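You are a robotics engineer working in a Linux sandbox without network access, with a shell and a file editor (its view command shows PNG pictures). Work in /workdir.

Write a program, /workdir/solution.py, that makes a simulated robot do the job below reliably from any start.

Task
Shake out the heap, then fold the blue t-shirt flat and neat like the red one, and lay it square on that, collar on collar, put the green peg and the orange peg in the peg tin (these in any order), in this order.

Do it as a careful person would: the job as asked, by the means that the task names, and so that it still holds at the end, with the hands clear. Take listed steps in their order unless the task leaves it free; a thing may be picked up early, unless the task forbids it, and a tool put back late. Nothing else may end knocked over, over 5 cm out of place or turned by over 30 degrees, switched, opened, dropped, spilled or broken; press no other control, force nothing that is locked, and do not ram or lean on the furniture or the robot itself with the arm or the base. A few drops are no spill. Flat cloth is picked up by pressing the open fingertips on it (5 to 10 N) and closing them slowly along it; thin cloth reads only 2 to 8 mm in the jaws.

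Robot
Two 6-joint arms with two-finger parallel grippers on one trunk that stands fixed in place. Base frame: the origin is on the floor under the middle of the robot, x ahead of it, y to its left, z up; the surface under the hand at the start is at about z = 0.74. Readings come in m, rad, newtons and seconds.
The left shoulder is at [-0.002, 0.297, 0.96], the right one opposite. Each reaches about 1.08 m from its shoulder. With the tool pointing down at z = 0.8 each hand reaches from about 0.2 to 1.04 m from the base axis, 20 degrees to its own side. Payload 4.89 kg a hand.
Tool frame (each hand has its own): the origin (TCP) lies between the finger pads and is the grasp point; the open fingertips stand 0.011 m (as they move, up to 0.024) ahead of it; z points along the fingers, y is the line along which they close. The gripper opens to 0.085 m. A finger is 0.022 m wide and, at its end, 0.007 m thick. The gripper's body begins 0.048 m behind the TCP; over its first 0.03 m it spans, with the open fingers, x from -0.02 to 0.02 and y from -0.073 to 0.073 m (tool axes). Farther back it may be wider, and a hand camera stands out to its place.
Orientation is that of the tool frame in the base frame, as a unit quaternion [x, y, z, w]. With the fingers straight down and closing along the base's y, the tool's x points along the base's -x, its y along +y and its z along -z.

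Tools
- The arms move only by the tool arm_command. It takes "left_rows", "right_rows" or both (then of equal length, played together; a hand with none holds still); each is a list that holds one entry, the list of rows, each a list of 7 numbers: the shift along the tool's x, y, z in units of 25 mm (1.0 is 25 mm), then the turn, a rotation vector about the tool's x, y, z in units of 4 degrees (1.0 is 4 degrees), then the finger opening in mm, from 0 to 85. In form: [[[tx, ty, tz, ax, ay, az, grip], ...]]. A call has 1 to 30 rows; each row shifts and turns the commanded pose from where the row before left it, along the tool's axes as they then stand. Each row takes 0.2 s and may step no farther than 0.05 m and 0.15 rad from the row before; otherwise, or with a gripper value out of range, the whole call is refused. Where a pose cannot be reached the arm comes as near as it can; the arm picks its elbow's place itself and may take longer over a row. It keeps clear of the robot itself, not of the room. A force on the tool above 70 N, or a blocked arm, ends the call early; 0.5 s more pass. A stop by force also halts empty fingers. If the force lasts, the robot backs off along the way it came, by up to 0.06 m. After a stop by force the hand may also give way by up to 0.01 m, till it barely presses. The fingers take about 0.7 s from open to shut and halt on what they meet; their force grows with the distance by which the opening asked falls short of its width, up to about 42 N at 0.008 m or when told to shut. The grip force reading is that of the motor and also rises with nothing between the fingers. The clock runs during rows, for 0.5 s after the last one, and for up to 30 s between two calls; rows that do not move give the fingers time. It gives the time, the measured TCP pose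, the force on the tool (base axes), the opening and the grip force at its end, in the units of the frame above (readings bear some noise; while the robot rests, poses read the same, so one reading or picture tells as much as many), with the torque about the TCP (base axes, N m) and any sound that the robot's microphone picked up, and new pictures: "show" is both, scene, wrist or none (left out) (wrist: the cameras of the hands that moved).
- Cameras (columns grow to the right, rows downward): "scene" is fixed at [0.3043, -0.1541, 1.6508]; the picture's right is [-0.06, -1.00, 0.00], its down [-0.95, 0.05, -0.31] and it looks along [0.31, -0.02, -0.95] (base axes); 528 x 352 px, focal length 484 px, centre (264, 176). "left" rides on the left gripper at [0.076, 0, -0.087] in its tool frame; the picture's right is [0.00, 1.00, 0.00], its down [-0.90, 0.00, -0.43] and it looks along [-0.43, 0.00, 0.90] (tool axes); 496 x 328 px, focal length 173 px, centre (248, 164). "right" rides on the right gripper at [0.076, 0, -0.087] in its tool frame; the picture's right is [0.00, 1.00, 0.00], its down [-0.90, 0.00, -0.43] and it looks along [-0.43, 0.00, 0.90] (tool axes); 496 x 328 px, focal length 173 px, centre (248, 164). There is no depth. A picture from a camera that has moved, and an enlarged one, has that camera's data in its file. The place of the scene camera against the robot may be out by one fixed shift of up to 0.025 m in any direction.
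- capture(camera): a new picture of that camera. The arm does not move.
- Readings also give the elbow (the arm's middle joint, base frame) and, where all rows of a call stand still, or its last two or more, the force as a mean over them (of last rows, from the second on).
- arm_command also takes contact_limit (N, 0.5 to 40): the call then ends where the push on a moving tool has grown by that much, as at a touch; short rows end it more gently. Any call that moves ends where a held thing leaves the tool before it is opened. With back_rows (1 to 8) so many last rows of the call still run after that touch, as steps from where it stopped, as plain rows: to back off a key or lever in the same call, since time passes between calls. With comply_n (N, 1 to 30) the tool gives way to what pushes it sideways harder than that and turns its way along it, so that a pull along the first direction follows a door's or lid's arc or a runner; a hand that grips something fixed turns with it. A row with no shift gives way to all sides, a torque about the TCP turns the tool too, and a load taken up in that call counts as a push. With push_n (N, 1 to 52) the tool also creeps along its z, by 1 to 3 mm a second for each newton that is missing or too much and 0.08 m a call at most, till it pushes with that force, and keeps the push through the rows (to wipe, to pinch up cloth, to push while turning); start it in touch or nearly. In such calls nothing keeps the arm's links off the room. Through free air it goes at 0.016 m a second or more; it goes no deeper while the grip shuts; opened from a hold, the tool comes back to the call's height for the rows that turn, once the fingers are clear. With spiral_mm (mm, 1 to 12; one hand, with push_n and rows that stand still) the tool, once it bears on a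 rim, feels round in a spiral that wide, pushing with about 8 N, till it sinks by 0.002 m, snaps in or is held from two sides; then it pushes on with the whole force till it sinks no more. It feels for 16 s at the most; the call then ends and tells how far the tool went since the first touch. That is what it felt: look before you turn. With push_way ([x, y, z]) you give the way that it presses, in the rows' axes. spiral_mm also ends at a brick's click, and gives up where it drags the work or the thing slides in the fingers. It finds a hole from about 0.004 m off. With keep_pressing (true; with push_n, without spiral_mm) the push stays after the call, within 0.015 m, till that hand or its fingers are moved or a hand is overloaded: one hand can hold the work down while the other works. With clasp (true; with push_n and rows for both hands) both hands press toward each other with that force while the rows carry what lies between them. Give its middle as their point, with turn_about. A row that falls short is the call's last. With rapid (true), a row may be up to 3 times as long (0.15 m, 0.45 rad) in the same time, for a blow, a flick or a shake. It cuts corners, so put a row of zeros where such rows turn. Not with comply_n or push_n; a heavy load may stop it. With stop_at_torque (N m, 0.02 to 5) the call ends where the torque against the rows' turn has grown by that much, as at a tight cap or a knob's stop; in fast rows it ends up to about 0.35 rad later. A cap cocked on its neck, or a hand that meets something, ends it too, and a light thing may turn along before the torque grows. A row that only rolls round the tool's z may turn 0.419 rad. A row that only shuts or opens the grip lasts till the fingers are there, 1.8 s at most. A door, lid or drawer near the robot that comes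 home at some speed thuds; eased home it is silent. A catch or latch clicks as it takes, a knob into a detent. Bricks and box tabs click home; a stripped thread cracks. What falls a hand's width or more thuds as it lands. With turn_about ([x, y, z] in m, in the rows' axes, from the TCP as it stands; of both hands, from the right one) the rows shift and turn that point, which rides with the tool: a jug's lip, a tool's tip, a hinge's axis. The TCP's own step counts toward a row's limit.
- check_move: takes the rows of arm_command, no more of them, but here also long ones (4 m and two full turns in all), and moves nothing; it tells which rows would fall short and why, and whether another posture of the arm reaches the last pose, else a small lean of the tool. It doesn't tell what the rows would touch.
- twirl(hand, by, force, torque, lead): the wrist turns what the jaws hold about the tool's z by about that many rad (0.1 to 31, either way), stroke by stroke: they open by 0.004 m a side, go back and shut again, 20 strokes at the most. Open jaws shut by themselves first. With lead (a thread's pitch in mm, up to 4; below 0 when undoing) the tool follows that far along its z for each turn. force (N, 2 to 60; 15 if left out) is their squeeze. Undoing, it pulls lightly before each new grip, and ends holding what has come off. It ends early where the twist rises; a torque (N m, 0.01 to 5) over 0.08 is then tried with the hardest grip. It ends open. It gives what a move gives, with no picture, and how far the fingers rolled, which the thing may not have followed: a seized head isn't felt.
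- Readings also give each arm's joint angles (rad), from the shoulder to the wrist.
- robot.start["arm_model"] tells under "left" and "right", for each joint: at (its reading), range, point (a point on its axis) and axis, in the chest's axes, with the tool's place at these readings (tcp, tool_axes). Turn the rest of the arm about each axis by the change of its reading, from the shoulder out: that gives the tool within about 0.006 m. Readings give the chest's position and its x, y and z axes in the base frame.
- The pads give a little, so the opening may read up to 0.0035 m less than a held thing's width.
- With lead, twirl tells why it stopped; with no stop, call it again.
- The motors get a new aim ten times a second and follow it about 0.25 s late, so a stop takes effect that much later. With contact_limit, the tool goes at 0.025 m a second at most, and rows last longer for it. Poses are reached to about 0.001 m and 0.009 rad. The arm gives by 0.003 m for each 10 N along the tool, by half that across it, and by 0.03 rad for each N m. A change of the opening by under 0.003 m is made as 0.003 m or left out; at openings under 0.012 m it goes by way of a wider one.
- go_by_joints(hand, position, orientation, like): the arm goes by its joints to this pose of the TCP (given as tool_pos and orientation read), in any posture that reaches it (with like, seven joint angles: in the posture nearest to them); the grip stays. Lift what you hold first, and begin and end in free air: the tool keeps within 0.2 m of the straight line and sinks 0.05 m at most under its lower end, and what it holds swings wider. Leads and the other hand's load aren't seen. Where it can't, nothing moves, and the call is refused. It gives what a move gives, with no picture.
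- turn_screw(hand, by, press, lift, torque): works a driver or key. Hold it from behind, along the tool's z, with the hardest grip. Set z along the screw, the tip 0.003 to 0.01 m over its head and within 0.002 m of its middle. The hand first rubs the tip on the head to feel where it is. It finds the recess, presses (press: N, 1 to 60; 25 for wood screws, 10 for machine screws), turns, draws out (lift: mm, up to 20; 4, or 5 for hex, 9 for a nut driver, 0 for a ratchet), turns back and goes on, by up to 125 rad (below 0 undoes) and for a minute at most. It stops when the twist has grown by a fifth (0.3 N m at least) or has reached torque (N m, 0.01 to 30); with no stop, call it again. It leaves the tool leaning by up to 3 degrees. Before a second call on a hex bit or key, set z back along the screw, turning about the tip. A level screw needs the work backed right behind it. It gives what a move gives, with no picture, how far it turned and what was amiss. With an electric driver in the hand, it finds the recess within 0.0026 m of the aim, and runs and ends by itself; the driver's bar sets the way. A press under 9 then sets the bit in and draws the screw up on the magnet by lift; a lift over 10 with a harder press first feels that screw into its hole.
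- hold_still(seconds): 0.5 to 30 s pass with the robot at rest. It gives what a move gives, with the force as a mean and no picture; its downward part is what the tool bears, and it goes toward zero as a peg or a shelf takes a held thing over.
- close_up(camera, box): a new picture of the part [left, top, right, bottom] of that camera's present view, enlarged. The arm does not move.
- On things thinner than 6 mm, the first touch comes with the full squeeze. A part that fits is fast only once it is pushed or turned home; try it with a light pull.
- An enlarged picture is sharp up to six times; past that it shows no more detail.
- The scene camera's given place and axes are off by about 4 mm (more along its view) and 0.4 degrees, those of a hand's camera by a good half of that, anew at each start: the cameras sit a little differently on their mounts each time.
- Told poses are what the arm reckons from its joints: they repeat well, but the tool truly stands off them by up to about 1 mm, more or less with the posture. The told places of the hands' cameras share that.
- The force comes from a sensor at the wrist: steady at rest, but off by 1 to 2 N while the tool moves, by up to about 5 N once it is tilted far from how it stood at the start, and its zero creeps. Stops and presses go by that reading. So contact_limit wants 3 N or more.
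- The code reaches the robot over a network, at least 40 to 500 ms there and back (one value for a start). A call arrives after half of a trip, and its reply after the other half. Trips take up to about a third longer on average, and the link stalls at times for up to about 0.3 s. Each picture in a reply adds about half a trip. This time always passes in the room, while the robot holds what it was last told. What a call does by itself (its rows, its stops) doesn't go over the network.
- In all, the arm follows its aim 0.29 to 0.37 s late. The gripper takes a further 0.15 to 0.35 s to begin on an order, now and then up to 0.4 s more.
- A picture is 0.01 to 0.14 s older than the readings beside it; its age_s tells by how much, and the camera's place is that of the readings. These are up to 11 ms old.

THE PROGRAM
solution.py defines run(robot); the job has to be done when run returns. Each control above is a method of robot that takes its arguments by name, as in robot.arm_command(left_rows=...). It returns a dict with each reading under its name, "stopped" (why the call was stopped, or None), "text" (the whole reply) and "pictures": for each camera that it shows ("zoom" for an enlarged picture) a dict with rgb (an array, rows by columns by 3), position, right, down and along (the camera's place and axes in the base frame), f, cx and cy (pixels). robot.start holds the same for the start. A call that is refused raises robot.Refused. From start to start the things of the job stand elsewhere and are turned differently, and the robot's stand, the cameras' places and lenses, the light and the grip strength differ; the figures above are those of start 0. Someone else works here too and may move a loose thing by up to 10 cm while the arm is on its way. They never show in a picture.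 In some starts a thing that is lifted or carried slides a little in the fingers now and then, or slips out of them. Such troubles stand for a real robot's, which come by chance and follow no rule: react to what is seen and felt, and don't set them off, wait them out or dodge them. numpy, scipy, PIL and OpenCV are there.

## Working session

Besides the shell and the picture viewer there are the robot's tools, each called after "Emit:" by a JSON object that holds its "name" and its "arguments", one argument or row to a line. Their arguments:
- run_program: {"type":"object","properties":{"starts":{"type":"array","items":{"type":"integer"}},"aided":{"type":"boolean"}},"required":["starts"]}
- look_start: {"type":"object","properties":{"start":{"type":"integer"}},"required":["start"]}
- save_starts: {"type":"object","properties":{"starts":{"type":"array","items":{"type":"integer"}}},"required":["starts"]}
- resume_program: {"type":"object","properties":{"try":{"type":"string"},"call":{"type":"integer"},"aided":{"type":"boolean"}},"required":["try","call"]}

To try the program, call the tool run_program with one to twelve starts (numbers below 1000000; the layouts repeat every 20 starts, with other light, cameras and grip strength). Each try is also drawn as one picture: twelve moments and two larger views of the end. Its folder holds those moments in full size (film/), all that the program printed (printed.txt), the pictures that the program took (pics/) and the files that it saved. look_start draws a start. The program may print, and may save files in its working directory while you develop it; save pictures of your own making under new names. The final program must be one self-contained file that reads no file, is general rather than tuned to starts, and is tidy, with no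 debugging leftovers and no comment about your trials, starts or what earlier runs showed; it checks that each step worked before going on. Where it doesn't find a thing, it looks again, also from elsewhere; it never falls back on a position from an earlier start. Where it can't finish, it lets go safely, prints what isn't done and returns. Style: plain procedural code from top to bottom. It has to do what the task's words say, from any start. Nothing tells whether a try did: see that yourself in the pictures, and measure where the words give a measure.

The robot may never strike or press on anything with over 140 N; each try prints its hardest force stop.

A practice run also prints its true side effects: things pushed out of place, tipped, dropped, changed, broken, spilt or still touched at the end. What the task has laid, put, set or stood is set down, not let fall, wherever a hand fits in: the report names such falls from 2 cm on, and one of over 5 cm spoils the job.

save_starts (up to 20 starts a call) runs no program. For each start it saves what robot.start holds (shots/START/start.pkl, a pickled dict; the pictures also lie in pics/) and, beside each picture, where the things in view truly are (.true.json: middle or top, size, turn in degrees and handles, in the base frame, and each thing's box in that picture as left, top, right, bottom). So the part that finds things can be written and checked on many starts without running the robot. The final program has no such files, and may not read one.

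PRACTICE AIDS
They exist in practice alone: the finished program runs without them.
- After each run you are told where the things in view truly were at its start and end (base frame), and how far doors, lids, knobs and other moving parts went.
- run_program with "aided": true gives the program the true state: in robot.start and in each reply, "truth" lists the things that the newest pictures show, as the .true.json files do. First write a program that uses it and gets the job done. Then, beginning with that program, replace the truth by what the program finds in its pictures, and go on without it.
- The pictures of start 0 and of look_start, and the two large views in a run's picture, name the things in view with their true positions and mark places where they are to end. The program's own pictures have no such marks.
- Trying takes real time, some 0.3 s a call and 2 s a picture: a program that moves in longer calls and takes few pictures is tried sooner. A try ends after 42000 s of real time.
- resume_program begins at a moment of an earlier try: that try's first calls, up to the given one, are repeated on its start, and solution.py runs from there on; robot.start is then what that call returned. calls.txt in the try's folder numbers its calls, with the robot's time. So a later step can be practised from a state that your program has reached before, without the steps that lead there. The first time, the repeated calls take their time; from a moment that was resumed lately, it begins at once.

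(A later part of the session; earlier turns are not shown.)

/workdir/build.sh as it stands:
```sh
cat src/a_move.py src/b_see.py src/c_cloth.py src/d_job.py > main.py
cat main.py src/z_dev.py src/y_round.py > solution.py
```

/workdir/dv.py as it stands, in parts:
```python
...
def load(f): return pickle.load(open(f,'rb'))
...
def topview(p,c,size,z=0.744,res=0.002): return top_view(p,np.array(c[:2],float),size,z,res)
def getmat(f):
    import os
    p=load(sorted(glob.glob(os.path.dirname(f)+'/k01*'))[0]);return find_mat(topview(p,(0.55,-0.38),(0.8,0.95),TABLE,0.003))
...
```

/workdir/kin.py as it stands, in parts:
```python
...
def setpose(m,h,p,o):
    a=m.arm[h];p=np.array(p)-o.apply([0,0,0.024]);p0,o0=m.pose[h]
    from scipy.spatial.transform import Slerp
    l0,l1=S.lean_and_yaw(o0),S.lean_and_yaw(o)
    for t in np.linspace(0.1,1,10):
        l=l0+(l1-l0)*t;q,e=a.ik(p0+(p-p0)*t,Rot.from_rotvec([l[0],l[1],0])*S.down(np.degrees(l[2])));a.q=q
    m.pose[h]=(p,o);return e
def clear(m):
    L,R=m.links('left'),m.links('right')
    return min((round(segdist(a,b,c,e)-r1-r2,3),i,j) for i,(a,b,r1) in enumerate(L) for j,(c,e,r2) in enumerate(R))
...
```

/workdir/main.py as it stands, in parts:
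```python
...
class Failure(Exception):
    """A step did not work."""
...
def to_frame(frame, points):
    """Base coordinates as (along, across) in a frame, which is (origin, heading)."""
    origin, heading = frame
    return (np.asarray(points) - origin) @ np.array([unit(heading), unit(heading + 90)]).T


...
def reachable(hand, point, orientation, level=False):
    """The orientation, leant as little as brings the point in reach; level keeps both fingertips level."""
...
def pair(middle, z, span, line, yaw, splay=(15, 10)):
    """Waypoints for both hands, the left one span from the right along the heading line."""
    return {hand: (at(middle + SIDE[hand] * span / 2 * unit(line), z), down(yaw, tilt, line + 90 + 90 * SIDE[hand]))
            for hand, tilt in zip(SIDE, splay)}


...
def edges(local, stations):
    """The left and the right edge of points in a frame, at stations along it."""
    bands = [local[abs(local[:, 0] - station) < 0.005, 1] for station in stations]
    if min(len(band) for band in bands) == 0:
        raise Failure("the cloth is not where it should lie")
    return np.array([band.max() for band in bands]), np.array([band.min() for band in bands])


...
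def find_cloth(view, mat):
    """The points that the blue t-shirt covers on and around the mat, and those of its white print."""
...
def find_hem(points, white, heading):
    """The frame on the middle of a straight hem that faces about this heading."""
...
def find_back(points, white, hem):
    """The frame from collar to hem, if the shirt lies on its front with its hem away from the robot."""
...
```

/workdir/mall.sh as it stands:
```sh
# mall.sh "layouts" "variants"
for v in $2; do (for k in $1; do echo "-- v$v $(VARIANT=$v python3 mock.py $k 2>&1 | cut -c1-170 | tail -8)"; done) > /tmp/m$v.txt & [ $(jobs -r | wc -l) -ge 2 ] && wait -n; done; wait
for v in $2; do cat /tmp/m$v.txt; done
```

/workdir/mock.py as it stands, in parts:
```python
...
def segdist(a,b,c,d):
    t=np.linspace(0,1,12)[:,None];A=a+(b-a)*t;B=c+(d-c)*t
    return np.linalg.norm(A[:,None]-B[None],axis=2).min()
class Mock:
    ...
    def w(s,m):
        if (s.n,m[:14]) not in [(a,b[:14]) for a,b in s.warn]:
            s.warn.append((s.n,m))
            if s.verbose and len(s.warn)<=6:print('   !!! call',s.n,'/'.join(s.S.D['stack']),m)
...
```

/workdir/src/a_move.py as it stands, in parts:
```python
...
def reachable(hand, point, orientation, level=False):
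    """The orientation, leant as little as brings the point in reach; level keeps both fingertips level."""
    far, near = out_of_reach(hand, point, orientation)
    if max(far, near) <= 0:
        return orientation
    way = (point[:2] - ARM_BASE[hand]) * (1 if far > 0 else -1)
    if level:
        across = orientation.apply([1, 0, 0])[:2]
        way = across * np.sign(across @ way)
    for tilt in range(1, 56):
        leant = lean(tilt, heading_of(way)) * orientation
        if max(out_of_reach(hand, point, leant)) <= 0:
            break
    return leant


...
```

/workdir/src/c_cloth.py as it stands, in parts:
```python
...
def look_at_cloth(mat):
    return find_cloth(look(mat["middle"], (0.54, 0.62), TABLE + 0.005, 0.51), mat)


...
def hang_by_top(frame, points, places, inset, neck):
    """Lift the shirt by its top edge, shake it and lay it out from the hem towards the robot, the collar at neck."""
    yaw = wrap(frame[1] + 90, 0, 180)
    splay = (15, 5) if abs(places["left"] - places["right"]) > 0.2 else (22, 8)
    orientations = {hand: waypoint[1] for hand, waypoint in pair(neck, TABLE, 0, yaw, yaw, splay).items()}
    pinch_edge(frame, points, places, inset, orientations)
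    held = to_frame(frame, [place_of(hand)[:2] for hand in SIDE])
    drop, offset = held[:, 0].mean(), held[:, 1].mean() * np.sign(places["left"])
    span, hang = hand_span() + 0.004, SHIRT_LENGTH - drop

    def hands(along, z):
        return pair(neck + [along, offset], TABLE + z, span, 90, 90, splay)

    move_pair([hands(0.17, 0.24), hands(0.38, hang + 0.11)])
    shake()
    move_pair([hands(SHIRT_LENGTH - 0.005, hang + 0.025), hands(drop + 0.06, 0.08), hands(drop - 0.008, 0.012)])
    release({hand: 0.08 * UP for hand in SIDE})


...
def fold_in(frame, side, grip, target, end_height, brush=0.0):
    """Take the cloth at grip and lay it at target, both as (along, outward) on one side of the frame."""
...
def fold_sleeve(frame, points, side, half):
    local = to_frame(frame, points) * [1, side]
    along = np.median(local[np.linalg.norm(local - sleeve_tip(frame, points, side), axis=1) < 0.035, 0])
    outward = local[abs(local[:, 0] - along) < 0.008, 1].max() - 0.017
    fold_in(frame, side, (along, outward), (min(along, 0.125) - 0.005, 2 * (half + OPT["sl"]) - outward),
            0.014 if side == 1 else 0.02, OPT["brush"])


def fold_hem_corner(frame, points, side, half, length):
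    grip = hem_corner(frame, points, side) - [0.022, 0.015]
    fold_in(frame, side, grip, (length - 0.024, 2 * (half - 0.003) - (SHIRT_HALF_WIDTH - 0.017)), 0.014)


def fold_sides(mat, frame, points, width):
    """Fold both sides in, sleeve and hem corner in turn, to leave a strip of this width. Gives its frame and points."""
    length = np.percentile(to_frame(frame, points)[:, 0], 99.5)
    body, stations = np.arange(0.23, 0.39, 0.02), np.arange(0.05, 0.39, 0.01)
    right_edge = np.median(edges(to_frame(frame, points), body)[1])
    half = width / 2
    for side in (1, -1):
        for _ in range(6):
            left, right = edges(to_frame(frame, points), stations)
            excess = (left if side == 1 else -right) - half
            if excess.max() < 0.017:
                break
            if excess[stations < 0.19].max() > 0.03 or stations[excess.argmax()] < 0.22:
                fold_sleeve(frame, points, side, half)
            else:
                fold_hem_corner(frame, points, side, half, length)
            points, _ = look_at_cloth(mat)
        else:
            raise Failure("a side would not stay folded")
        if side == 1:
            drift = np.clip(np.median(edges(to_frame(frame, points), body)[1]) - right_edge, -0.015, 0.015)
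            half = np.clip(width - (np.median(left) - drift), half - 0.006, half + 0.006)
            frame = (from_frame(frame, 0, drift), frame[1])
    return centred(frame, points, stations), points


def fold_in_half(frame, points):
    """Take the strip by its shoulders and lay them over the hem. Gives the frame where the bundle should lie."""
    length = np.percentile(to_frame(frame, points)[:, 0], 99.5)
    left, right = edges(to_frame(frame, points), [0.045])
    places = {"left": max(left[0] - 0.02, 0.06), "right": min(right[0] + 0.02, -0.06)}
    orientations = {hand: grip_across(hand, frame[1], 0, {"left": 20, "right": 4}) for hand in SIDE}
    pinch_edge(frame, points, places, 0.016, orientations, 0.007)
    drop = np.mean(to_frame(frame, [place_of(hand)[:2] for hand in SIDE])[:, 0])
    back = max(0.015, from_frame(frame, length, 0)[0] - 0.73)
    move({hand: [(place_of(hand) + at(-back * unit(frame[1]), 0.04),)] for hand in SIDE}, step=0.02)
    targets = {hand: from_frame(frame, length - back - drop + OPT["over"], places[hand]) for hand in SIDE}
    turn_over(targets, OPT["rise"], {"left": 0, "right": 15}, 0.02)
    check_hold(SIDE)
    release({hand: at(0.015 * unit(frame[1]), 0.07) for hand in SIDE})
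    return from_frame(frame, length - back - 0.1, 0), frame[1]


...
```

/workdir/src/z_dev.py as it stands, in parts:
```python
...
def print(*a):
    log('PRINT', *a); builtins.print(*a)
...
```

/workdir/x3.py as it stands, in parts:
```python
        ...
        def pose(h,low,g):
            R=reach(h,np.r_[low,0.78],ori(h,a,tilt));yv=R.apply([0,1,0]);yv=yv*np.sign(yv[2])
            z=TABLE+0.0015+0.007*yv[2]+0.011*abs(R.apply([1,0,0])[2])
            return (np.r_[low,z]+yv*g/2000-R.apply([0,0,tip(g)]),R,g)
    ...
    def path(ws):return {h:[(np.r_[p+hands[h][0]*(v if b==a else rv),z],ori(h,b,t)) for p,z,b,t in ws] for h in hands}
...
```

```bash
cd /workdir; cat mock.py; cat kin.py; cat stash.sh; cat e.py; cat tv.py; cat pv.py
```

```text
"""kinematic stand-in for the robot: checks rows, reach, joint limits, rough clearances"""
import os,numpy as np,pickle,json,copy
from scipy.spatial.transform import Rotation as Rot
class Arm:
    def __init__(s,m):
        k=[0,1,3,4,5,6];s.k=k
        s.q0=np.array(m['at'])[k];s.P=np.array(m['point'])[k]+[0,0,0.96];s.A=np.array(m['axis'])[k];s.A/=np.linalg.norm(s.A,axis=1)[:,None]
        s.rng=np.array(m['range'])[k];s.tcp=np.array(m['tcp'])+[0,0,0.96];s.R0=Rot.from_matrix(np.array(m['tool_axes']).T).as_matrix();s.q=s.q0.copy()
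    def fk(s,q):
        R=np.eye(3);t=np.zeros(3);Ps=[];As=[]
        for i in range(6):
            Ps.append(R@s.P[i]+t);As.append(R@s.A[i])
            a=s.A[i];th=q[i]-s.q0[i];K=np.array([[0,-a[2],a[1]],[a[2],0,-a[0]],[-a[1],a[0],0]])
            Q=np.eye(3)+np.sin(th)*K+(1-np.cos(th))*K@K
            t=t+R@(s.P[i]-Q@s.P[i]);R=R@Q
        return R@s.tcp+t,R@s.R0,np.array(Ps),np.array(As)
    def ik(s,p,R,q=None,it=40):
        q=(s.q if q is None else q).copy();R=R.as_matrix()
        for _ in range(it):
            t,Q,Ps,As=s.fk(q)
            e=np.r_[p-t,0.3*Rot.from_matrix(R@Q.T).as_rotvec()]
            if np.linalg.norm(e)<1e-5:break
            J=np.r_[np.cross(As,t-Ps).T,0.3*As.T]
            d=J.T@np.linalg.solve(J@J.T+2e-4*np.eye(6),e);d*=min(1,0.3/max(1e-9,abs(d).max()))
            q=np.clip(q+d,s.rng[:,0],s.rng[:,1])
        return q,np.linalg.norm(e)
def segdist(a,b,c,d):
    t=np.linspace(0,1,12)[:,None];A=a+(b-a)*t;B=c+(d-c)*t
    return np.linalg.norm(A[:,None]-B[None],axis=2).min()
class Mock:
    class Refused(Exception):pass
    def __init__(s,k=0,start=None,verbose=True):
        s.start=start or pickle.load(open(f'/workdir/shots/{k}/start.pkl','rb'))
        s.truth=[o for c in('scene','left','right') for o in json.load(open(f'/workdir/shots/{k}/pics/000_{c}.true.json'))['things'] if 'centre' in o]
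        s.start['truth']=s.truth
        s.arm={h:Arm(s.start['arm_model'][h]) for h in('left','right')}
        s.pose={h:(np.array(s.start[h+'_tool_pos']),Rot.from_quat(s.start[h+'_orientation'])) for h in s.arm}
        s.g={h:85. for h in s.arm};s.t=0;s.n=0;s.warn=[];s.verbose=verbose;s.cloth=dict(kind='heap');s.rng=np.random.default_rng(k)
    def w(s,m):
        if (s.n,m[:14]) not in [(a,b[:14]) for a,b in s.warn]:
            s.warn.append((s.n,m))
            if s.verbose and len(s.warn)<=6:print('   !!! call',s.n,'/'.join(s.S.D['stack']),m)
    def reply(s,cams=()):
        r={'stopped':None,'text':'','time_s':s.t,'truth':s.truth,'pictures':{c:s.picture(c) for c in cams}}
        for h in s.arm:
            r[h+'_tool_pos']=list(s.pose[h][0]);r[h+'_orientation']=list(s.pose[h][1].as_quat());r[h+'_ft_force']=[0,0,0];r[h+'_mean force']=[0,0,0];r[h+'_opening']=(15.3 if s.g[h]==13 else max(s.g[h],4))/1000;r[h+'_gripper_force']=40
            r[h+'_joint angles']=list(np.insert(s.arm[h].q,2,0));r[h+'_moment']=[0,0,0]
        return r
    def picture(s,c):
        p=dict(s.start['pictures'][c])
        if c!='scene':
            t,Q=s.pose[c];p.update(position=t+Q.apply([0.076,0,-0.087]),right=Q.apply([0,1,0]),down=Q.apply([-0.9,0,-0.43]),along=Q.apply([-0.43,0,0.9]))
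        return p
    def T(s,n): return next(o for o in s.truth if o['name']==n)
    def shirt(s):
        S=s.S;f=s.cloth
        if f['kind']=='heap':
            m=np.round((np.array(s.T('peg tin')['centre'][:2])-[0.655,0.035])/0.05)*0.05+[0.585,-0.425];return [m+np.array([[-0.08,0.085],[-0.05,0.11],[0.07,0.05],[0.068,-0.085],[0.04,-0.105],[-0.08,-0.04]])],[]
        F=f['frame'];P=lambda L:np.array([S.from_frame(F,a,b) for a,b in L])
        if f['kind']=='lay':
            return [P([(0.43,0.152),(0.43,-0.152),(0.25,-0.155),(0.17,-0.21),(0.14,-0.19),(0.16,0),(0.14,0.19),(0.17,0.21),(0.25,0.155)])],[P([(0.14,0.05),(0.26,0.05),(0.26,-0.05),(0.14,-0.05)])]*f['up']
        if f['kind']=='half':return [P([(0,0.092),(0.22,0.092),(0.22,-0.092),(0,-0.092)])],[]
        L=[]
        for side in(1,-1):
            w=0.092 if (side,'s') in f else 0.152;h=0.092 if (side,'h') in f else 0.152
            K=[(0,0.04*side),(0.02,w*side)]+([] if (side,'s') in f else [(0.107,f.get((side,'tip'),0.19)*side),(0.17,0.152*side)])+[(0.43,h*side)]
            L+=K[::side]
        return [P(L)],[]
    def render(s,V):
        import cv2
        S=s.S;xy=V['xy'];im=np.zeros(xy.shape[:2]+(3,),np.uint8);im[:]=(150,150,150)
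        def poly(P,c):cv2.fillPoly(im,[np.round((xy[0,0]-P)/V['cell']*16)[:,::-1].astype(np.int32)],c,shift=4)
        def box(c,h,l,w,col):poly(np.array([S.from_frame((np.array(c[:2]),h),a*l/2,b*w/2) for a,b in((1,1),(1,-1),(-1,-1),(-1,1))]),col)
        tin=s.T('peg tin');o=np.round((np.array(tin['centre'][:2])-[0.655,0.035])/0.05)*0.05
        box(o+[0.585,-0.425],0,0.5,0.56,(190,140,90))
        r=s.T('folded red t-shirt');box(r['centre'],r['yaw']+90,0.216,0.172,(190,50,55))
        box(tin['centre'],tin['yaw'],0.1,0.06,(200,180,40))
        for n,c in(('green peg',(40,150,60)),('orange peg',(230,110,50))):
            q=s.T(n);box(q['centre'],q['yaw'],0.072,0.016,c)
        B,W=s.shirt()
        for P in B:poly(P,(60,90,190))
        for P in W:poly(P,(220,220,215))
        rgb=im.astype(np.float32);red,green,blue=np.log(rgb+4).transpose(2,0,1)
        V.update(rgb=rgb,warm=red-blue,red=red-green,yellow=green-blue);return V
    def after(s,name,a,k,r):
        S=s.S;c=s.cloth;mid=(S.place_of('left')+S.place_of('right'))[:2]/2
        o=s.T('blue t-shirt');sg=int(np.sign(o['own_corners'][2][1]-o['centre'][1]))
        if name=='shake_out':s.cloth=dict(kind='lay',up=int(sg>0 and not S.OPT['relay']),frame=(mid-0.175*S.unit(r),r+s.rng.uniform(-5,5)))
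        if name=='hang_by_hem':
            if r==90:s.cloth=dict(kind='lay',up=0,frame=(mid-0.415*S.unit(90),90+s.rng.uniform(-4,4)))
            else:s.cloth=dict(kind='flat',frame=(a[4],s.rng.uniform(-2,2)))
        if name=='hang_by_top':s.cloth={'kind':'flat','frame':(a[4],s.rng.uniform(-2,2)),(1,'tip'):0.23,(-1,'tip'):0.23}
        if name=='fold_sleeve':c[a[2],'s']=1
        if name=='fold_hem_corner':c[a[2],'h']=1
        if name=='fold_in_half':s.cloth=dict(kind='half',frame=(S.from_frame(r,-0.11,0),r[1]))
        if name=='carry':s.cloth=dict(kind='half',frame=a[2])
        if name=='lift_peg_into':s.T('green peg' if a[2]<0 else 'orange peg').update(centre=list(S.place_of('right')),yaw=s.T('peg tin')['yaw'])
        return r
    def links(s,h):
        t,Q,P,A=s.arm[h].fk(s.arm[h].q)
        fl=t-0.142*Q[:,2]
        return [(P[1],P[2],0.06),(P[2],P[3],0.05),(P[3],P[4],0.055),(P[4],P[5],0.055),(P[5],t-0.06*Q[:,2],0.045),(t-0.06*Q[:,2],t+0.01*Q[:,2],0.02),(t+Q@[0.076,0,-0.087],t+Q@[0.076,0,-0.11],0.022),(t+Q@[0,-0.045,-0.06],t+Q@[0,0.045,-0.06],0.022)]
    def check(s):
        L,R=s.links('left'),s.links('right')
        d=min(segdist(a,b,c,e)-r1-r2 for a,b,r1 in L[1:] for c,e,r2 in R[1:])
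        d=min(d,min(segdist(a,b,c,e)-r1-r2 for K,J in((L,R),(R,L)) for a,b,r1 in K[1:] for c,e,r2 in J[:1]))
        if d<float(os.environ.get('NEAR',0.027)):s.w(f'arms near each other {d:.3f}')
        for h in s.arm:
            t,Q,P,A=s.arm[h].fk(s.arm[h].q);w=t-0.265*Q[:,2]
            if np.linalg.norm(w[:2]-P[0][:2])<0.275 and t[2]<1.0:s.w(f'{h} meets own base {t.round(3)}')
        tin=np.array(next(o for o in s.truth if o['name']=='peg tin' and 'centre' in o)['centre']);o=np.round((tin[:2]-[0.655,0.035])/0.05)*0.05
        for h,K in(('left',L),('right',R)):
            for j,(a,b,r) in enumerate(K):
                for p in a+(b-a)*np.linspace(0,1,8)[:,None]:
                    x,y=p[:2]-o;z=p[2]-r
                    if j!=5 and x>0.3 and z<0.742:s.w(f'{h} link{j} table {z:.3f}')
                    if y+r>0.14 and x>0.3 and z<0.845:s.w(f'{h} link{j} side table {p}')
                    if -0.66-r<y<-0.22+r and z<1.01 and x+r>0.84+max(0,p[2]-0.74)*0.6:s.w(f'{h} link{j} leaflet {p}')
                    if y-r<-0.77 and x>0.5-r and z<0.88:s.w(f'{h} link{j} tray {p}')
                    if x+r>0.72 and -0.19-r<y<0.12+r and z<0.8 and j not in(4,5):s.w(f'{h} link{j} basket {p}')
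    def arm_command(s,left_rows=None,right_rows=None,show='none',rapid=False,**kw):
        s.n+=1
        rows={h:r[0] for h,r in(('left',left_rows),('right',right_rows)) if r is not None}
        json.dumps([rows,kw])
        n={len(r) for r in rows.values()};assert len(n)==1;n=n.pop();assert 1<=n<=30,n
        f=3 if rapid else 1
        for i in range(n):
            for h,R in rows.items():
                r=np.array(R[i]);t=r[:3]*0.025;a=np.radians(r[3:6]*4)
                assert np.linalg.norm(t)<=0.05*f+1e-9,(h,i,t)
                assert np.linalg.norm(a)<=0.15*f+1e-9 or (np.linalg.norm(a[:2])<1e-9 and np.linalg.norm(t)<1e-9 and abs(a[2])<=0.419),(h,i,a)
                assert 0<=r[6]<=85
                p,Q=s.pose[h];p=p+Q.apply(t);Q=Q*Rot.from_rotvec(a);s.pose[h]=(p,Q);s.g[h]=r[6]
                q,e=s.arm[h].ik(p,Q)
                if e>0.02:q=s.arm[h].q
                if e>0.001:s.w(f'{h} short of pose {p.round(3)} by {e:.3f} q={q.round(2)}')
                elif abs(q-s.arm[h].q).max()>0.45*f:s.w(f'{h} fast joint {(q-s.arm[h].q).round(2)} q={q.round(2)}')
                elif abs(np.sin(q[4]))<0.2:s.w(f'{h} wrist singular q={q.round(2)}')
                s.arm[h].q=q
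            if i%2==0 or i==n-1:s.check()
        s.t+=0.2*n+0.8
        return s.reply({'both':['scene',*rows],'scene':['scene'],'wrist':list(rows)}.get(show,[]))
    def capture(s,camera): s.n+=1;s.t+=0.3;return s.reply([camera])
    def close_up(s,camera,box):
        s.n+=1;s.t+=0.3;r=s.reply([camera]);r['pictures']={'zoom':r['pictures'][camera]};return r
    def hold_still(s,seconds): s.n+=1;s.t+=seconds+0.3;return s.reply()
if __name__=='__main__':
    import sys,importlib
    for k in map(int,sys.argv[1:]):
        print('=====',k);import solution;importlib.reload(solution);m=Mock(k);m.S=solution;tv=solution.top_view;solution.top_view=lambda *a:m.render(tv(*a));solution.run(m);print('time',m.t,'calls',m.n)
import numpy as np,mock,solution as S
from mock import *
np.set_printoptions(precision=3,suppress=True,linewidth=200)
def setpose(m,h,p,o):
    a=m.arm[h];p=np.array(p)-o.apply([0,0,0.024]);p0,o0=m.pose[h]
    from scipy.spatial.transform import Slerp
    l0,l1=S.lean_and_yaw(o0),S.lean_and_yaw(o)
    for t in np.linspace(0.1,1,10):
        l=l0+(l1-l0)*t;q,e=a.ik(p0+(p-p0)*t,Rot.from_rotvec([l[0],l[1],0])*S.down(np.degrees(l[2])));a.q=q
    m.pose[h]=(p,o);return e
def clear(m):
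    L,R=m.links('left'),m.links('right')
    return min((round(segdist(a,b,c,e)-r1-r2,3),i,j) for i,(a,b,r1) in enumerate(L) for j,(c,e,r2) in enumerate(R))
if __name__=='__main__':
  for n,hd,l,r in(('273 fail',0,[0.282,-0.345,0.805],[0.268,-0.471,0.808]),('273 ok',0,[0.278,-0.344,0.782],[0.263,-0.471,0.782]),('275 fail',0,[0.26,-0.315,0.798],[0.252,-0.461,0.806]),('276 fail',11,[0.297,-0.338,0.766],[0.317,-0.483,0.765]),('276 ok',11,[0.349,-0.328,0.747],[0.369,-0.473,0.744]),
    ('274 ok',1,[0.283,-0.328,0.784],[0.28,-0.463,0.783]),('270 ok',0,[0.253,-0.178,0.784],[0.249,-0.316,0.783]),('262 ok',3,[0.289,-0.317,0.784],[0.296,-0.457,0.782])):
    m=Mock(0);m.S=S
    for h,p,t in(('left',l,20),('right',r,4)):
        o=S.reachable(h,np.array(p),S.down(hd+90,t,hd-90*S.SIDE[h]));e=setpose(m,h,p,o)
    print(n,clear(m),m.arm['left'].q,m.arm['right'].q)
  for h in('left','right'):print(m.arm[h].fk(m.arm[h].q)[2])
for d in runs/$1_start*; do n=$(basename $d); mkdir -p data/$n; cp $d/*.pkl $d/log.txt data/$n/ 2>/dev/null; done
exec(open('/workdir/dv.py').read())
import sys
what=sys.argv[1];G=lambda *g:sorted(f for x in g for f in glob.glob('data/'+x+'.pkl'))
mats={}
def gm(f):
    d=f.rsplit('/',1)[0]
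    if d not in mats:mats[d]=getmat(f)
    return mats[d]
if what=='hem':
  for f in G(*sys.argv[2:]):
    M=gm(f);p=load(f);V=topview(p,M['middle'],(0.54,0.62));P,W=find_cloth(V,M);o=T(p);s=f[14:-4]+' '
    c=np.array(o['own_corners'])[:2,:2]
    for h in(0,90,180):
        try:x=find_hem(P,W,h)
        except Failure:s+=f'[{h} exc]';continue
        if x:
            s+=f"[{x[1]:.0f} {'UP' if front_is_up(x,W) else 'dn'} err{np.round(to_frame(x,c.mean(0))*1000).astype(int)}"
            F=find_back(P,W,x)
            if F:s+=f" back{np.round(to_frame(F,o['neck'][:2])*1000).astype(int)} flat={lies_flat(F,P)} tips {sleeve_tip(F,P,1)[1]:.3f} {sleeve_tip(F,P,-1)[1]:.3f}"
            s+=']'
    print(s)
if what=='scene':
  for f in G(*sys.argv[2:]):
    M=gm(f);p=load(f);P,W=find_cloth(topview(p,M['middle'],(0.54,0.62),0.745),M);F=(M['middle']+[0,0.02],0);L=to_frame(F,W);a=L[abs(L[:,1])<0.05,0]
    print(f[14:-4],front_is_up(F,W),len(a),np.ptp(np.percentile(a,[3,97])).round(3))
if what=='peg':
  for f in G(*sys.argv[2:]):
    p=load(f);M=gm(f);s=f[14:-4]
    if not T(p,'peg tin') or not T(p,'green peg'):continue
    V=topview(p,M['middle']+[0.08,0.39],(0.3,0.36),0.775,0.001);tin=find_tin(V,M)
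    for n in('peg tin','green peg','orange peg'):
        o=T(p,n)
        if n=='peg tin':b=tin
        elif tin:b=find_peg(topview(p,M['middle']+[0.08,0.39],(0.3,0.36),0.752,0.001),n.split()[0],M,tin)
        s+=' | '+('None' if b is None else 'IN' if b.get('in_tin') else f"{np.round((b['middle']-o['centre'][:2])*1000)} {wrap(b['heading']-o['yaw'],-90,180):.0f} {b['length']:.3f} {b['width']:.3f}")
    print(s)
"""python3 tv.py cols res size_x size_y glob... : top views centred on the shirt's true middle"""
import sys
exec(open('/workdir/dv.py').read())
cols,res,sx,sy=int(sys.argv[1]),*map(float,sys.argv[2:5]);ims=[]
for g in sys.argv[5:]:
    for f in sorted(glob.glob('data/'+g+'.pkl')):
        p=load(f);o=T(p);end='end' in f or 'pressed' in f
        c=T(p,'folded red t-shirt')['centre'] if end else o['centre']
        V=topview(p,c,(sx,sy),0.80 if end else 0.755 if 'half' in f else 0.746,res)
        im=draw(V,[],o['own_corners']+[o['neck']],f.split('start')[-1][:-4],0.6,0.05)
        if end:
            r=T(p,'folded red t-shirt');u,v=unit(r['yaw']+90),unit(r['yaw']+180)
            cv2.polylines(im,[np.array([px(V,np.array(c[:2])+a*0.1145*u+b*0.0945*v) for a,b in((1,1),(1,-1),(-1,-1),(-1,1))])],True,(0,255,0),1)
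        ims.append(im)
sheet(ims,cols)
"""python3 pv.py cols scale file... : raw pictures side by side"""
import sys,pickle,cv2,numpy as np,glob
cols,scale=int(sys.argv[1]),float(sys.argv[2]);ims=[]
for g in sys.argv[3:]:
    for f in sorted(glob.glob(g)):
        im=np.ascontiguousarray(pickle.load(open(f,'rb'))['rgb']);im=cv2.resize(im,(int(496*scale),int(328*scale)),interpolation=cv2.INTER_AREA if scale<1 else cv2.INTER_CUBIC)
        cv2.putText(im,f.split('start')[-1][:-4],(2,12),0,0.4,(255,255,0),1);ims.append(im)
while len(ims)%cols:ims.append(ims[0]*0)
cv2.imwrite('v/a.png',np.vstack([np.hstack(ims[i:i+cols]) for i in range(0,len(ims),cols)])[...,::-1])
```

```bash
cd /workdir; ls data/010_start274 data/010_start262 data/010_start270; cat dv.py
```

```text
data/010_start262:
k01_mat.pkl
k02_look.pkl
k03_half.pkl
k04_scene.pkl
k05_lay1.pkl
k06_hem.pkl
k07_hem.pkl
k08_shoulders.pkl
k09_corner.pkl
k10_sleeve.pkl
k11_corner.pkl
k12_sleeve.pkl
k13_pile.pkl
k14_half.pkl
k15_oend.pkl
k16_end.pkl
k17_look.pkl
k18_look.pkl
k19_peg.pkl
k20_look.pkl
k21_peg.pkl
log.txt

data/010_start270:
k01_mat.pkl
k02_look.pkl
k03_half.pkl
k04_scene.pkl
k05_lay1.pkl
k06_hem.pkl
k07_corner.pkl
k08_sleeve.pkl
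k09_corner.pkl
k10_sleeve.pkl
k11_pile.pkl
k12_half.pkl
k13_oend.pkl
k14_end.pkl
k15_look.pkl
k16_look.pkl
k17_peg.pkl
k18_look.pkl
k19_peg.pkl
log.txt

data/010_start274:
k01_mat.pkl
k02_look.pkl
k03_half.pkl
k04_scene.pkl
k05_lay1.pkl
k06_hem.pkl
k07_shoulders.pkl
k08_sleeve.pkl
k09_corner.pkl
k10_sleeve.pkl
k11_corner.pkl
k12_pile.pkl
k13_half.pkl
k14_oend.pkl
k15_end.pkl
k16_look.pkl
k17_look.pkl
k18_look.pkl
k19_peg.pkl
k20_look.pkl
k21_look.pkl
k22_look.pkl
k23_peg.pkl
log.txt
import pickle,glob,numpy as np,cv2
np.set_printoptions(precision=3,suppress=True,linewidth=200)
exec(open('src/a_move.py').read()+open('src/b_see.py').read())
def load(f): return pickle.load(open(f,'rb'))
def T(p,name='blue t-shirt'): return next((o for o in p['truth'] or [] if o['name']==name and 'centre' in o),None)
def topview(p,c,size,z=0.744,res=0.002): return top_view(p,np.array(c[:2],float),size,z,res)
def getmat(f):
    import os
    p=load(sorted(glob.glob(os.path.dirname(f)+'/k01*'))[0]);return find_mat(topview(p,(0.55,-0.38),(0.8,0.95),TABLE,0.003))
def px(V,q): return (int(round((V['xy'][0,0,1]-q[1])/V['cell'])),int(round((V['xy'][0,0,0]-q[0])/V['cell'])))
def draw(V,masks=(),pts=(),text='',gamma=0.7,grid=0):
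    im=np.ascontiguousarray(np.clip(255*(V['rgb']/255)**gamma,0,255).astype(np.uint8));im[~V['seen']]=0
    if grid:
        for x in np.arange(0,1,grid):
            for y in np.arange(-1,1,grid):cv2.circle(im,px(V,(x,y)),1 if round(x*100)%10==0 and round(y*100)%10==0 else 0,(255,255,0),-1)
    for m,c in zip(masks,[(0,255,0),(255,0,255),(0,255,255)]):
        if m.dtype!=bool:
            k=np.zeros(V['seen'].shape,bool);ij=np.round((V['xy'][0,0]-m)/V['cell']).astype(int);k[ij[:,0],ij[:,1]]=1;m=k
        cv2.drawContours(im,cv2.findContours(m.astype(np.uint8),cv2.RETR_LIST,cv2.CHAIN_APPROX_NONE)[0],-1,c,1)
    for q in pts:cv2.circle(im,px(V,q),2,(255,0,0),-1)
    for i,t in enumerate(text.split('\n')):cv2.putText(im,t,(2,11+12*i),0,0.38,(255,255,255),1)
    return im
def rect(im,V,frame,l,w,c=(0,255,0)):
    cv2.polylines(im,[np.array([px(V,from_frame(frame,a*l/2,b*w/2)) for a,b in((1,1),(1,-1),(-1,-1),(-1,1))])],True,c,1)
def sheet(ims,cols,f='v/a.png'):
    H,W=max(i.shape[0] for i in ims),max(i.shape[1] for i in ims)
    ims=[np.pad(i,((0,H-i.shape[0]+2),(0,W-i.shape[1]+2),(0,0))) for i in ims]
    while len(ims)%cols:ims.append(ims[0]*0)
    cv2.imwrite(f,np.vstack([np.hstack(ims[i:i+cols]) for i in range(0,len(ims),cols)])[...,::-1])
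```

```bash
cd /workdir; python3 tv.py 5 0.002 0.52 0.5 '010_start274/k0[789]*' '010_start274/k1[013]*' '010_start262/k09*' '010_start262/k1[0124]*' '010_start270/k0[789]*' '010_start270/k1[02]*' && python3 -c "
import cv2;print(cv2.imread('v/a.png').shape)"
```

```text
(1052, 1265, 3)
```

View /workdir/v/a.png

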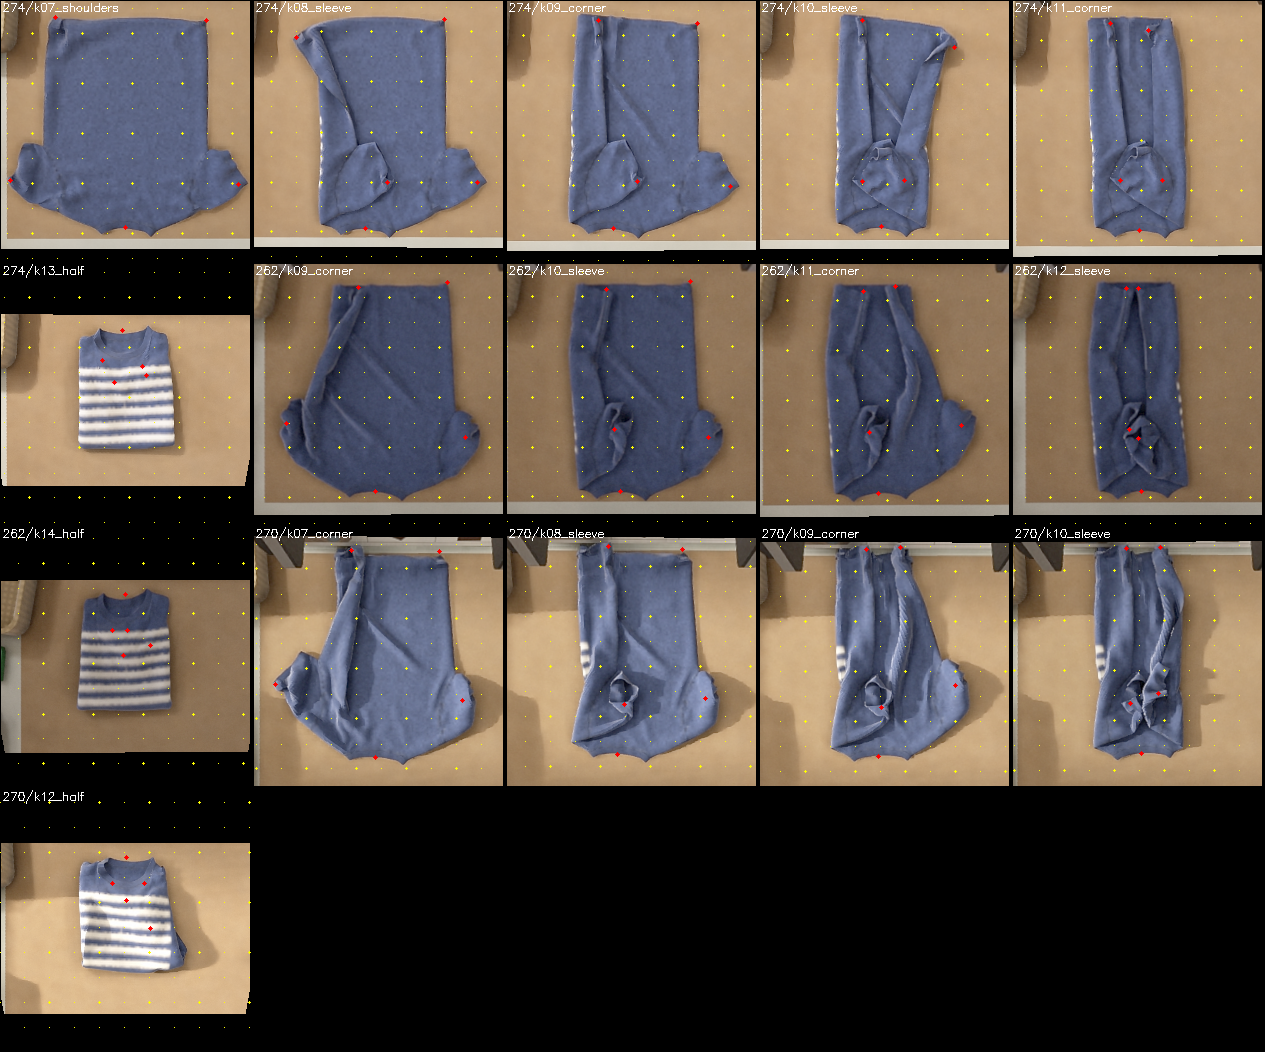

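```bash
cd /workdir; cat > /tmp/p.py <<'E'
exec(open('/workdir/dv.py').read())
for d,a,bs in(('274','k07',['k08','k09','k10','k11']),('262','k08',['k10','k12']),('270','k06',['k08','k10'])):
    f=glob.glob(f'data/010_start{d}/{a}*')[0];M=getmat(f);P,W=find_cloth(topview(load(f),M['middle'],(0.54,0.62)),M)
    F=find_back(P,W,find_hem(P,W,0));st=np.arange(0.03,0.42,0.03)
    for b in bs:
        P,W=find_cloth(topview(load(glob.glob(f'data/010_start{d}/{b}*')[0]),M['middle'],(0.54,0.62)),M)
        l,r=edges(to_frame(F,P),st[:-1]);print(d,b,(l*1000).round().astype(int),(r*1000).round().astype(int))
E
python3 /tmp/p.py; grep -h "fold_in\|OPT\|{" data/010_start274/log.txt | head -5 | cut -c1-250; grep -n "def fold_sleeve" -A12 src_r5/c_cloth.py;  grep -n "def fold_sides" -A22 src_r5/c_cloth.py
```

```text
274 k08 [ 91  91  91  90  88  88  91  91  93  96 110 132 145] [-131 -195 -233 -238 -220 -164 -161 -161 -161 -160 -160 -160 -159]
274 k09 [97 97 97 96 92 92 93 93 91 92 90 88 87] [-127 -193 -233 -238 -220 -164 -161 -161 -161 -160 -160 -160 -159]
274 k10 [89 91 91 90 88 88 89 89 89 88 88 86 87] [ -93  -95  -97  -98  -96  -92  -95 -101 -107 -112 -120 -126 -149]
274 k11 [81 83 85 86 86 86 91 91 93 94 94 94 97] [ -99 -101 -103 -102 -102 -100  -99  -99  -97  -94  -92  -90  -83]
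262 k10 [ 91  92  93  95  96  97  99 100 101 103 100  95  93] [-115 -166 -193 -203 -200 -179 -155 -154 -153 -153 -152 -151 -151]
262 k12 [ 87  90  93  93  94  97  99 100  99 101  96  91  89] [-95 -96 -93 -89 -88 -87 -85 -82 -85 -85 -84 -83 -81]
270 k08 [ 78 105  98  91  82  77  82  81  82  83  84  82  81] [-104 -165 -188 -193 -190 -175 -154 -152 -151 -150 -149 -148 -149]
270 k10 [60 91 88 83 78 75 78 79 80 81 80 76 75] [ -76  -91  -90  -91  -90  -89  -91  -94  -95  -98 -101 -102  -89]
-1 {'relay': 1, 'sleeve': 'W', 'order': 'sh', 'brush': 0.035, 'shoulder': 0.16, 'inset': 0.02, 'over': 0.025, 'end': 0.012, 'swing': ()}
     find_mat -> {'low': array([ 0.289, -0.706]), 'high': array([ 0.787, -0.148]), 'middle': array([ 0.538, -0.427]), 'warm': np.float32(0.7181153), 'red': np.float32(0.30413485)}
     find_pile -> {'frame': (array([ 0.411, -0.011]), np.float64(2.874737769797357)), 'length': np.float64(0.21641170381702288), 'width': np.float64(0.1741571770875601), 'right': np.float64(-0.09899999999999998)}
33 fold_in/pinch t=110.9 r:[ 0.403 -0.171  0.744] F[1 1 1] o=36.0  
34 fold_in/pinch t=115.5 r:[ 0.404 -0.172  0.742] F[ 0 -1  5] o=2.8  
225:def fold_sleeve(mat, frame, points, side, half):
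226-    tip = sleeve_tip(frame, points, side)
227-    length = tip[1]
228-    if OPT["sleeve"] == "V" and 0.172 < tip[1] < 0.21:
229-        if fold_in(frame, side, (0.115, 0.15), (0.108, 0.095), 0.012, rise=0.065, tilt=0):
230-            points, _ = look_at_cloth(mat)
231-            tip = sleeve_tip(frame, points, side)
232-            length = CUFF[1] - 0.008
233-    local = to_frame(frame, points) * [1, side]
234-    along = np.median(local[np.linalg.norm(local - tip, axis=1) < 0.035, 0])
235-    outward = local[abs(local[:, 0] - along) < 0.008, 1].max()
236-    length += outward - tip[1]
237-    fold_in(frame, side, (along, outward - 0.017), (min(along, 0.125) - 0.005, 2 * (half + 0.005) - (length - 0.017)),
246:def fold_sides(mat, frame, points, width):
247-    """Fold both sides in, sleeve and hem corner in turn, to leave a strip of this width."""
248-    length = np.percentile(to_frame(frame, points)[:, 0], 99.5)
249-    body = np.arange(0.23, 0.39, 0.02)
250-    right_edge = np.median(edges(to_frame(frame, points), body)[1])
251-    half = width / 2
252-    for side in (1, -1):
253-        parts = list(OPT["order"])
254-        for _ in range(5):
255-            left, right = edges(to_frame(frame, points), np.arange(0.05, 0.39, 0.01))
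256-            excess = (left if side == 1 else -right) - half
257-            if not parts and excess.max() < 0.017:
258-                break
259-            part = parts.pop(0) if parts else "s" if excess.argmax() < 17 else "h"
260-            if part == "s":
261-                fold_sleeve(mat, frame, points, side, half)
262-            else:
263-                fold_hem_corner(frame, points, side, half, length)
264-            points, _ = look_at_cloth(mat)
265-        else:
266-            raise Failure("a side would not stay folded")
267-        if side == 1:
268-            left, right = edges(to_frame(frame, points), body)
```

```bash
cd /workdir; python3 - <<'E'
import re
s=open('src/c_cloth.py').read()
old=s[s.index("            left, right = edges(to_frame(frame, points), stations)\n            excess"):s.index("            points, _ = look_at_cloth(mat)\n        else:\n            raise Failure(\"a side")]
new='''            left, right = edges(to_frame(frame, points), stations)
            edge, excess = (left, left - half) if side == 1 else (-right, left - right - width)
            worst = excess.argmax()
            if excess[worst] < 0.017:
                break
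            if excess[stations < 0.19].max() > 0.04:
                fold_sleeve(frame, points, side, half)
            elif excess[-1] > 0.025:
                fold_hem_corner(frame, points, side, half, length)
            else:
                grip = np.array([stations[worst], edge[worst] - 0.014])
                fold_in(frame, side, grip, grip - [0, 1.7 * excess[worst]], 0.016)
'''
s=s.replace(old,new);open('src/c_cloth.py','w').write(s)
m=open('mock.py').read().replace('0.092','0.088');open('mock.py','w').write(m)
E
cat > /tmp/k.py <<'E'
import sys;sys.path.insert(0,'/workdir')
from kin import *
for y in(-0.42,-0.38,-0.25):
 for x,z in((0.68,1.26),(0.6,1.26),(0.55,1.26),(0.72,1.17),(0.47,0.98),(0.31,0.752)):
  s=f'{y} {x} {z}: '
  for sp in((22,8),(30,15),(35,25),(25,25),(40,10)):
    m=Mock(0);m.S=S;P=S.pair(np.array([x,y]),z,0.114,90,90,sp)
    e=0
    for h,(p,o) in P.items():
        o=S.reachable(h,p,o);e=max(e,setpose(m,h,p,o))
    s+=f'{clear(m)}{"!" if e>0.002 else ""} '
  print(s.replace('np.float64',''))
E
sh build.sh; python3 /tmp/k.py
```

```text
-0.42 0.68 1.26: ((0.088), 5, 5) ((0.09), 5, 5) ((0.092), 5, 5) ((0.092), 5, 5) ((0.089), 5, 5) 
-0.42 0.6 1.26: ((0.087), 5, 5) ((0.089), 5, 5) ((0.091), 5, 5) ((0.091), 5, 5) ((0.088), 5, 5) 
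-0.42 0.55 1.26: ((0.086), 5, 5) ((0.088), 5, 5) ((0.091), 5, 5) ((0.09), 5, 5) ((0.087), 5, 5) 
-0.42 0.72 1.17: ((0.087), 5, 5) ((0.089), 5, 5) ((0.092), 5, 5) ((0.091), 5, 5) ((0.089), 5, 5) 
-0.42 0.47 0.98: ((0.036), 6, 3) ((0.068), 6, 4) ((0.088), 5, 5) ((0.073), 6, 4) ((0.081), 6, 3) 
-0.42 0.31 0.752: ((0.035), 6, 3) ((0.048), 3, 0) ((0.056), 3, 0) ((0.038), 3, 0) ((0.067), 3, 0) 
-0.38 0.68 1.26: ((0.087), 5, 5) ((0.089), 5, 5) ((0.092), 5, 5) ((0.091), 5, 5) ((0.089), 5, 5) 
-0.38 0.6 1.26: ((0.086), 5, 5) ((0.088), 5, 5) ((0.09), 5, 5) ((0.09), 5, 5) ((0.087), 5, 5) 
-0.38 0.55 1.26: ((0.079), 6, 3) ((0.087), 5, 5) ((0.09), 5, 5) ((0.089), 5, 5) ((0.087), 5, 5) 
-0.38 0.72 1.17: ((0.086), 5, 5) ((0.088), 5, 5) ((0.091), 5, 5) ((0.09), 5, 5) ((0.088), 5, 5) 
-0.38 0.47 0.98: ((0.036), 6, 3) ((0.068), 6, 4) ((0.088), 5, 5) ((0.073), 6, 4) ((0.081), 6, 4) 
-0.38 0.31 0.752: ((0.036), 6, 3) ((0.069), 3, 0) ((0.068), 6, 0) ((0.058), 3, 0) ((0.08), 6, 3) 
-0.25 0.68 1.26: ((0.075), 6, 3) ((0.087), 5, 5) ((0.09), 5, 5) ((0.089), 5, 5) ((0.087), 5, 5) 
-0.25 0.6 1.26: ((0.057), 6, 3) ((0.077), 6, 4) ((0.088), 5, 5) ((0.087), 5, 5) ((0.081), 6, 4) 
-0.25 0.55 1.26: ((0.045), 6, 3) ((0.068), 6, 4) ((0.088), 5, 5) ((0.078), 6, 4) ((0.081), 6, 4) 
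-0.25 0.72 1.17: ((0.063), 6, 3) ((0.084), 6, 4) ((0.089), 5, 5) ((0.088), 5, 5) ((0.086), 5, 5) 
-0.25 0.47 0.98: ((0.036), 6, 3) ((0.068), 6, 4) ((0.088), 5, 5) ((0.073), 6, 4) ((0.081), 6, 4) 
-0.25 0.31 0.752: ((0.031), 6, 3) ((0.063), 6, 4) ((0.087), 5, 5) ((0.068), 6, 4) ((0.076), 6, 3) 
```

```bash
cd /workdir; VARIANT=0 python3 mock.py 1 2>&1 | cut -c1-200 | tail -12; VARIANT=3 LOUD=1 python3 mock.py 1 2>&1 | cut -c1-200 | grep -A16 "TEST" | head -40
```

```text
===== 1
   !!! call 56 fold_in_half/pinch arms near each other 0.000
   !!! call 57 fold_in_half/pinch arms near each other 0.000
   !!! call 58 fold_in_half arms near each other -0.000
   !!! call 59 fold_in_half/turn_over arms near each other -0.001
   !!! call 59 fold_in_half/turn_over right link7 leaflet [ 0.774 -0.358  0.824]
   !!! call 60 fold_in_half/release arms near each other 0.009
Done: folding and stacking the blue t-shirt.
Done: putting the green peg in the tin.
Done: putting the orange peg in the tin.
time 224.00000000000028 calls 104
PRINT While folding the t-shirt, TEST.
While folding the t-shirt, TEST.
56 let_go/release t=134.8 l:[0.5   0.175 1.02 ] F[0 0 0] o=36.0 r:[ 0.541 -0.325  1.132] F[0 0 0] o=36.0  
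57 unfold/look t=135.8 l:[0.5   0.175 1.02 ] F[0 0 0] o=36.0 r:[ 0.541 -0.325  1.132] F[0 0 0] o=85.0  
   !!! call 59 unfold/hang_by_top/pinch arms near each other -0.023
59 hang_by_top/pinch t=140.5 l:[ 0.319 -0.242  0.749] F[0 0 0] o=36.0 r:[ 0.315 -0.352  0.747] F[0 0 0] o=36.0  
   !!! call 60 unfold/hang_by_top/pinch arms near each other -0.023
60 hang_by_top/pinch t=143.3 l:[ 0.319 -0.242  0.749] F[0 0 0] o=4.0 r:[ 0.315 -0.352  0.747] F[0 0 0] o=4.0  
   !!! call 61 unfold/hang_by_top arms near each other -0.014
61 unfold/hang_by_top t=147.1 l:[ 0.68  -0.24   1.262] F[0 0 0] o=4.0 r:[ 0.68  -0.354  1.262] F[0 0 0] o=4.0  
62 hang_by_top/shake t=149.5 l:[ 0.68  -0.24   1.262] F[0 0 0] o=4.0 r:[ 0.68  -0.354  1.262] F[0 0 0] o=4.0  
63 unfold/hang_by_top t=153.9 l:[ 0.31  -0.24   0.752] F[0 0 0] o=4.0 r:[ 0.31  -0.354  0.752] F[0 0 0] o=4.0  
64 hang_by_top/release t=156.3 l:[ 0.31  -0.24   0.832] F[0 0 0] o=30.0 r:[ 0.31  -0.354  0.832] F[0 0 0] o=30.0  
65 look t=159.7 l:[0.5   0.175 1.02 ] F[0 0 0] o=36.0 r:[ 0.541 -0.325  1.132] F[0 0 0] o=85.0  
     find_hem -> (([ 0.73 , -0.282]), (1.359))
     find_back -> (([ 0.299, -0.296]), (1.803))
     sleeve_tip -> [0.107 0.23 ]
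     sleeve_tip -> [0.107 0.23 ]
```

```bash
cd /workdir; python3 - <<'E'
s=open('src/a_move.py').read()
s=s.replace("    if level:\n        across","    if level and far > 0:\n        across").replace("level keeps both fingertips level.","level: far out, keep the fingertips level.")
open('src/a_move.py','w').write(s)
s=open('src/c_cloth.py').read()
s=s.replace('{"left": 0, "right": 15}','{"left": 0, "right": 8}').replace("else (22, 8)","else (26, 12)")
open('src/c_cloth.py','w').write(s)
E
sh build.sh; time bash mall.sh "1 7 10 13 15 16 17 11" "0" | grep -v "^Done"
```

```text
-- v0 ===== 1
   !!! call 70 carry arms near each other 0.025
   !!! call 71 carry arms near each other 0.024
time 224.00000000000028 calls 104
-- v0 ===== 7
time 224.2000000000003 calls 104
-- v0 ===== 10
   !!! call 70 carry arms near each other 0.025
   !!! call 71 carry arms near each other 0.016
time 223.0000000000003 calls 104
-- v0 ===== 13
time 225.8000000000003 calls 104
-- v0 ===== 15
time 225.80000000000027 calls 104
-- v0 ===== 16
   !!! call 59 fold_in_half/turn_over right link7 leaflet [ 0.772 -0.449  0.828]
   !!! call 60 fold_in_half/release right link7 leaflet [ 0.772 -0.449  0.828]
time 224.20000000000027 calls 104
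-- v0 ===== 17
time 247.9000000000003 calls 112
-- v0 ===== 11
   !!! call 78 carry arms near each other 0.026
   !!! call 79 carry arms near each other 0.020
time 246.90000000000032 calls 112
real	0m27.372s
user	0m27.857s
sys	0m1.376s
```

```bash
cd /workdir; python3 - <<'E'
import json
for k in (16,1,10,13):
  for o in json.load(open(f'shots/{k}/pics/000_scene.true.json'))['things']:
    if 'leaf' in o['name'] or 'stand' in o['name'] or 'card' in o['name'] or 'red' in o['name']: print(k,{a:o[a] for a in o if a in('name','centre','size','yaw','top_z')})
E
python3 - <<'E'
import re
m=open('/workdir/mock.py').read()
m=m.replace("s.w(f'arms near each other {d:.3f}')","s.w(f'arms near each other {d:.3f} {min((round(segdist(a,b,c,e)-r1-r2,3),i,j) for i,(a,b,r1) in enumerate(L) for j,(c,e,r2) in enumerate(R))[1:]} l{s.pose[\"left\"][0].round(3)} r{s.pose[\"right\"][0].round(3)}')")
open('/workdir/mock.py','w').write(m)
E
VARIANT=0 LOUD=1 python3 mock.py 10 | grep -B2 -A2 "!!!" | cut -c1-200; grep -n "carry" data/010_start270/log.txt | cut -c1-200
```

```text
16 {'name': 'folded red t-shirt', 'centre': [0.356, -0.001, 0.771], 'size': [0.189, 0.229, 0.021], 'yaw': -84.0}
16 {'name': 'coffee tray leaflet', 'centre': [0.849, -0.385, 0.873], 'size': [0.42, 0.193, 0.265], 'yaw': -90.0}
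1 {'name': 'folded red t-shirt', 'centre': [0.35, 0.056, 0.771], 'size': [0.189, 0.229, 0.021], 'yaw': -91.0}
1 {'name': 'spice mill leaflet', 'centre': [0.37, 0.425, 0.84], 'size': [0.37, 0.264, 0.001], 'yaw': -90.0}
1 {'name': 'coffee tray leaflet', 'centre': [0.849, -0.335, 0.873], 'size': [0.42, 0.193, 0.265], 'yaw': -90.0}
10 {'name': 'coffee tray leaflet', 'centre': [0.849, -0.285, 0.873], 'size': [0.42, 0.193, 0.265], 'yaw': -90.0}
10 {'name': 'folded red t-shirt', 'centre': [0.351, 0.117, 0.771], 'size': [0.189, 0.229, 0.021], 'yaw': -87.0}
13 {'name': 'folded red t-shirt', 'centre': [0.355, -0.054, 0.771], 'size': [0.189, 0.229, 0.021], 'yaw': -92.0}
13 {'name': 'coffee tray leaflet', 'centre': [0.849, -0.435, 0.873], 'size': [0.42, 0.193, 0.265], 'yaw': -90.0}
68 carry/scoop t=164.1 l:[ 0.525 -0.178  0.754] F[0 0 0] o=4.0 r:[ 0.527 -0.29   0.752] F[0 0 0] o=4.0  
69 carry t=166.5 l:[ 0.652 -0.175  1.024] F[0 0 0] o=4.0 r:[ 0.654 -0.288  1.024] F[0 0 0] o=4.0  
   !!! call 70 carry arms near each other 0.025 (6, 4) l[0.538 0.034 1.045] r[ 0.542 -0.091  1.043]
70 carry t=171.7 l:[0.267 0.169 0.796] F[0 0 0] o=4.0 r:[0.272 0.057 0.796] F[0 0 0] o=4.0  
   !!! call 71 carry arms near each other 0.016 (6, 4) l[0.261 0.166 0.823] r[0.267 0.043 0.818]
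71 carry t=174.3 l:[0.246 0.168 0.876] F[0 0 0] o=50.0 r:[0.251 0.056 0.876] F[0 0 0] o=50.0  
72 carry t=175.7 l:[0.296 0.198 0.956] F[0 0 0] o=50.0 r:[0.301 0.026 0.956] F[0 0 0] o=50.0  
```

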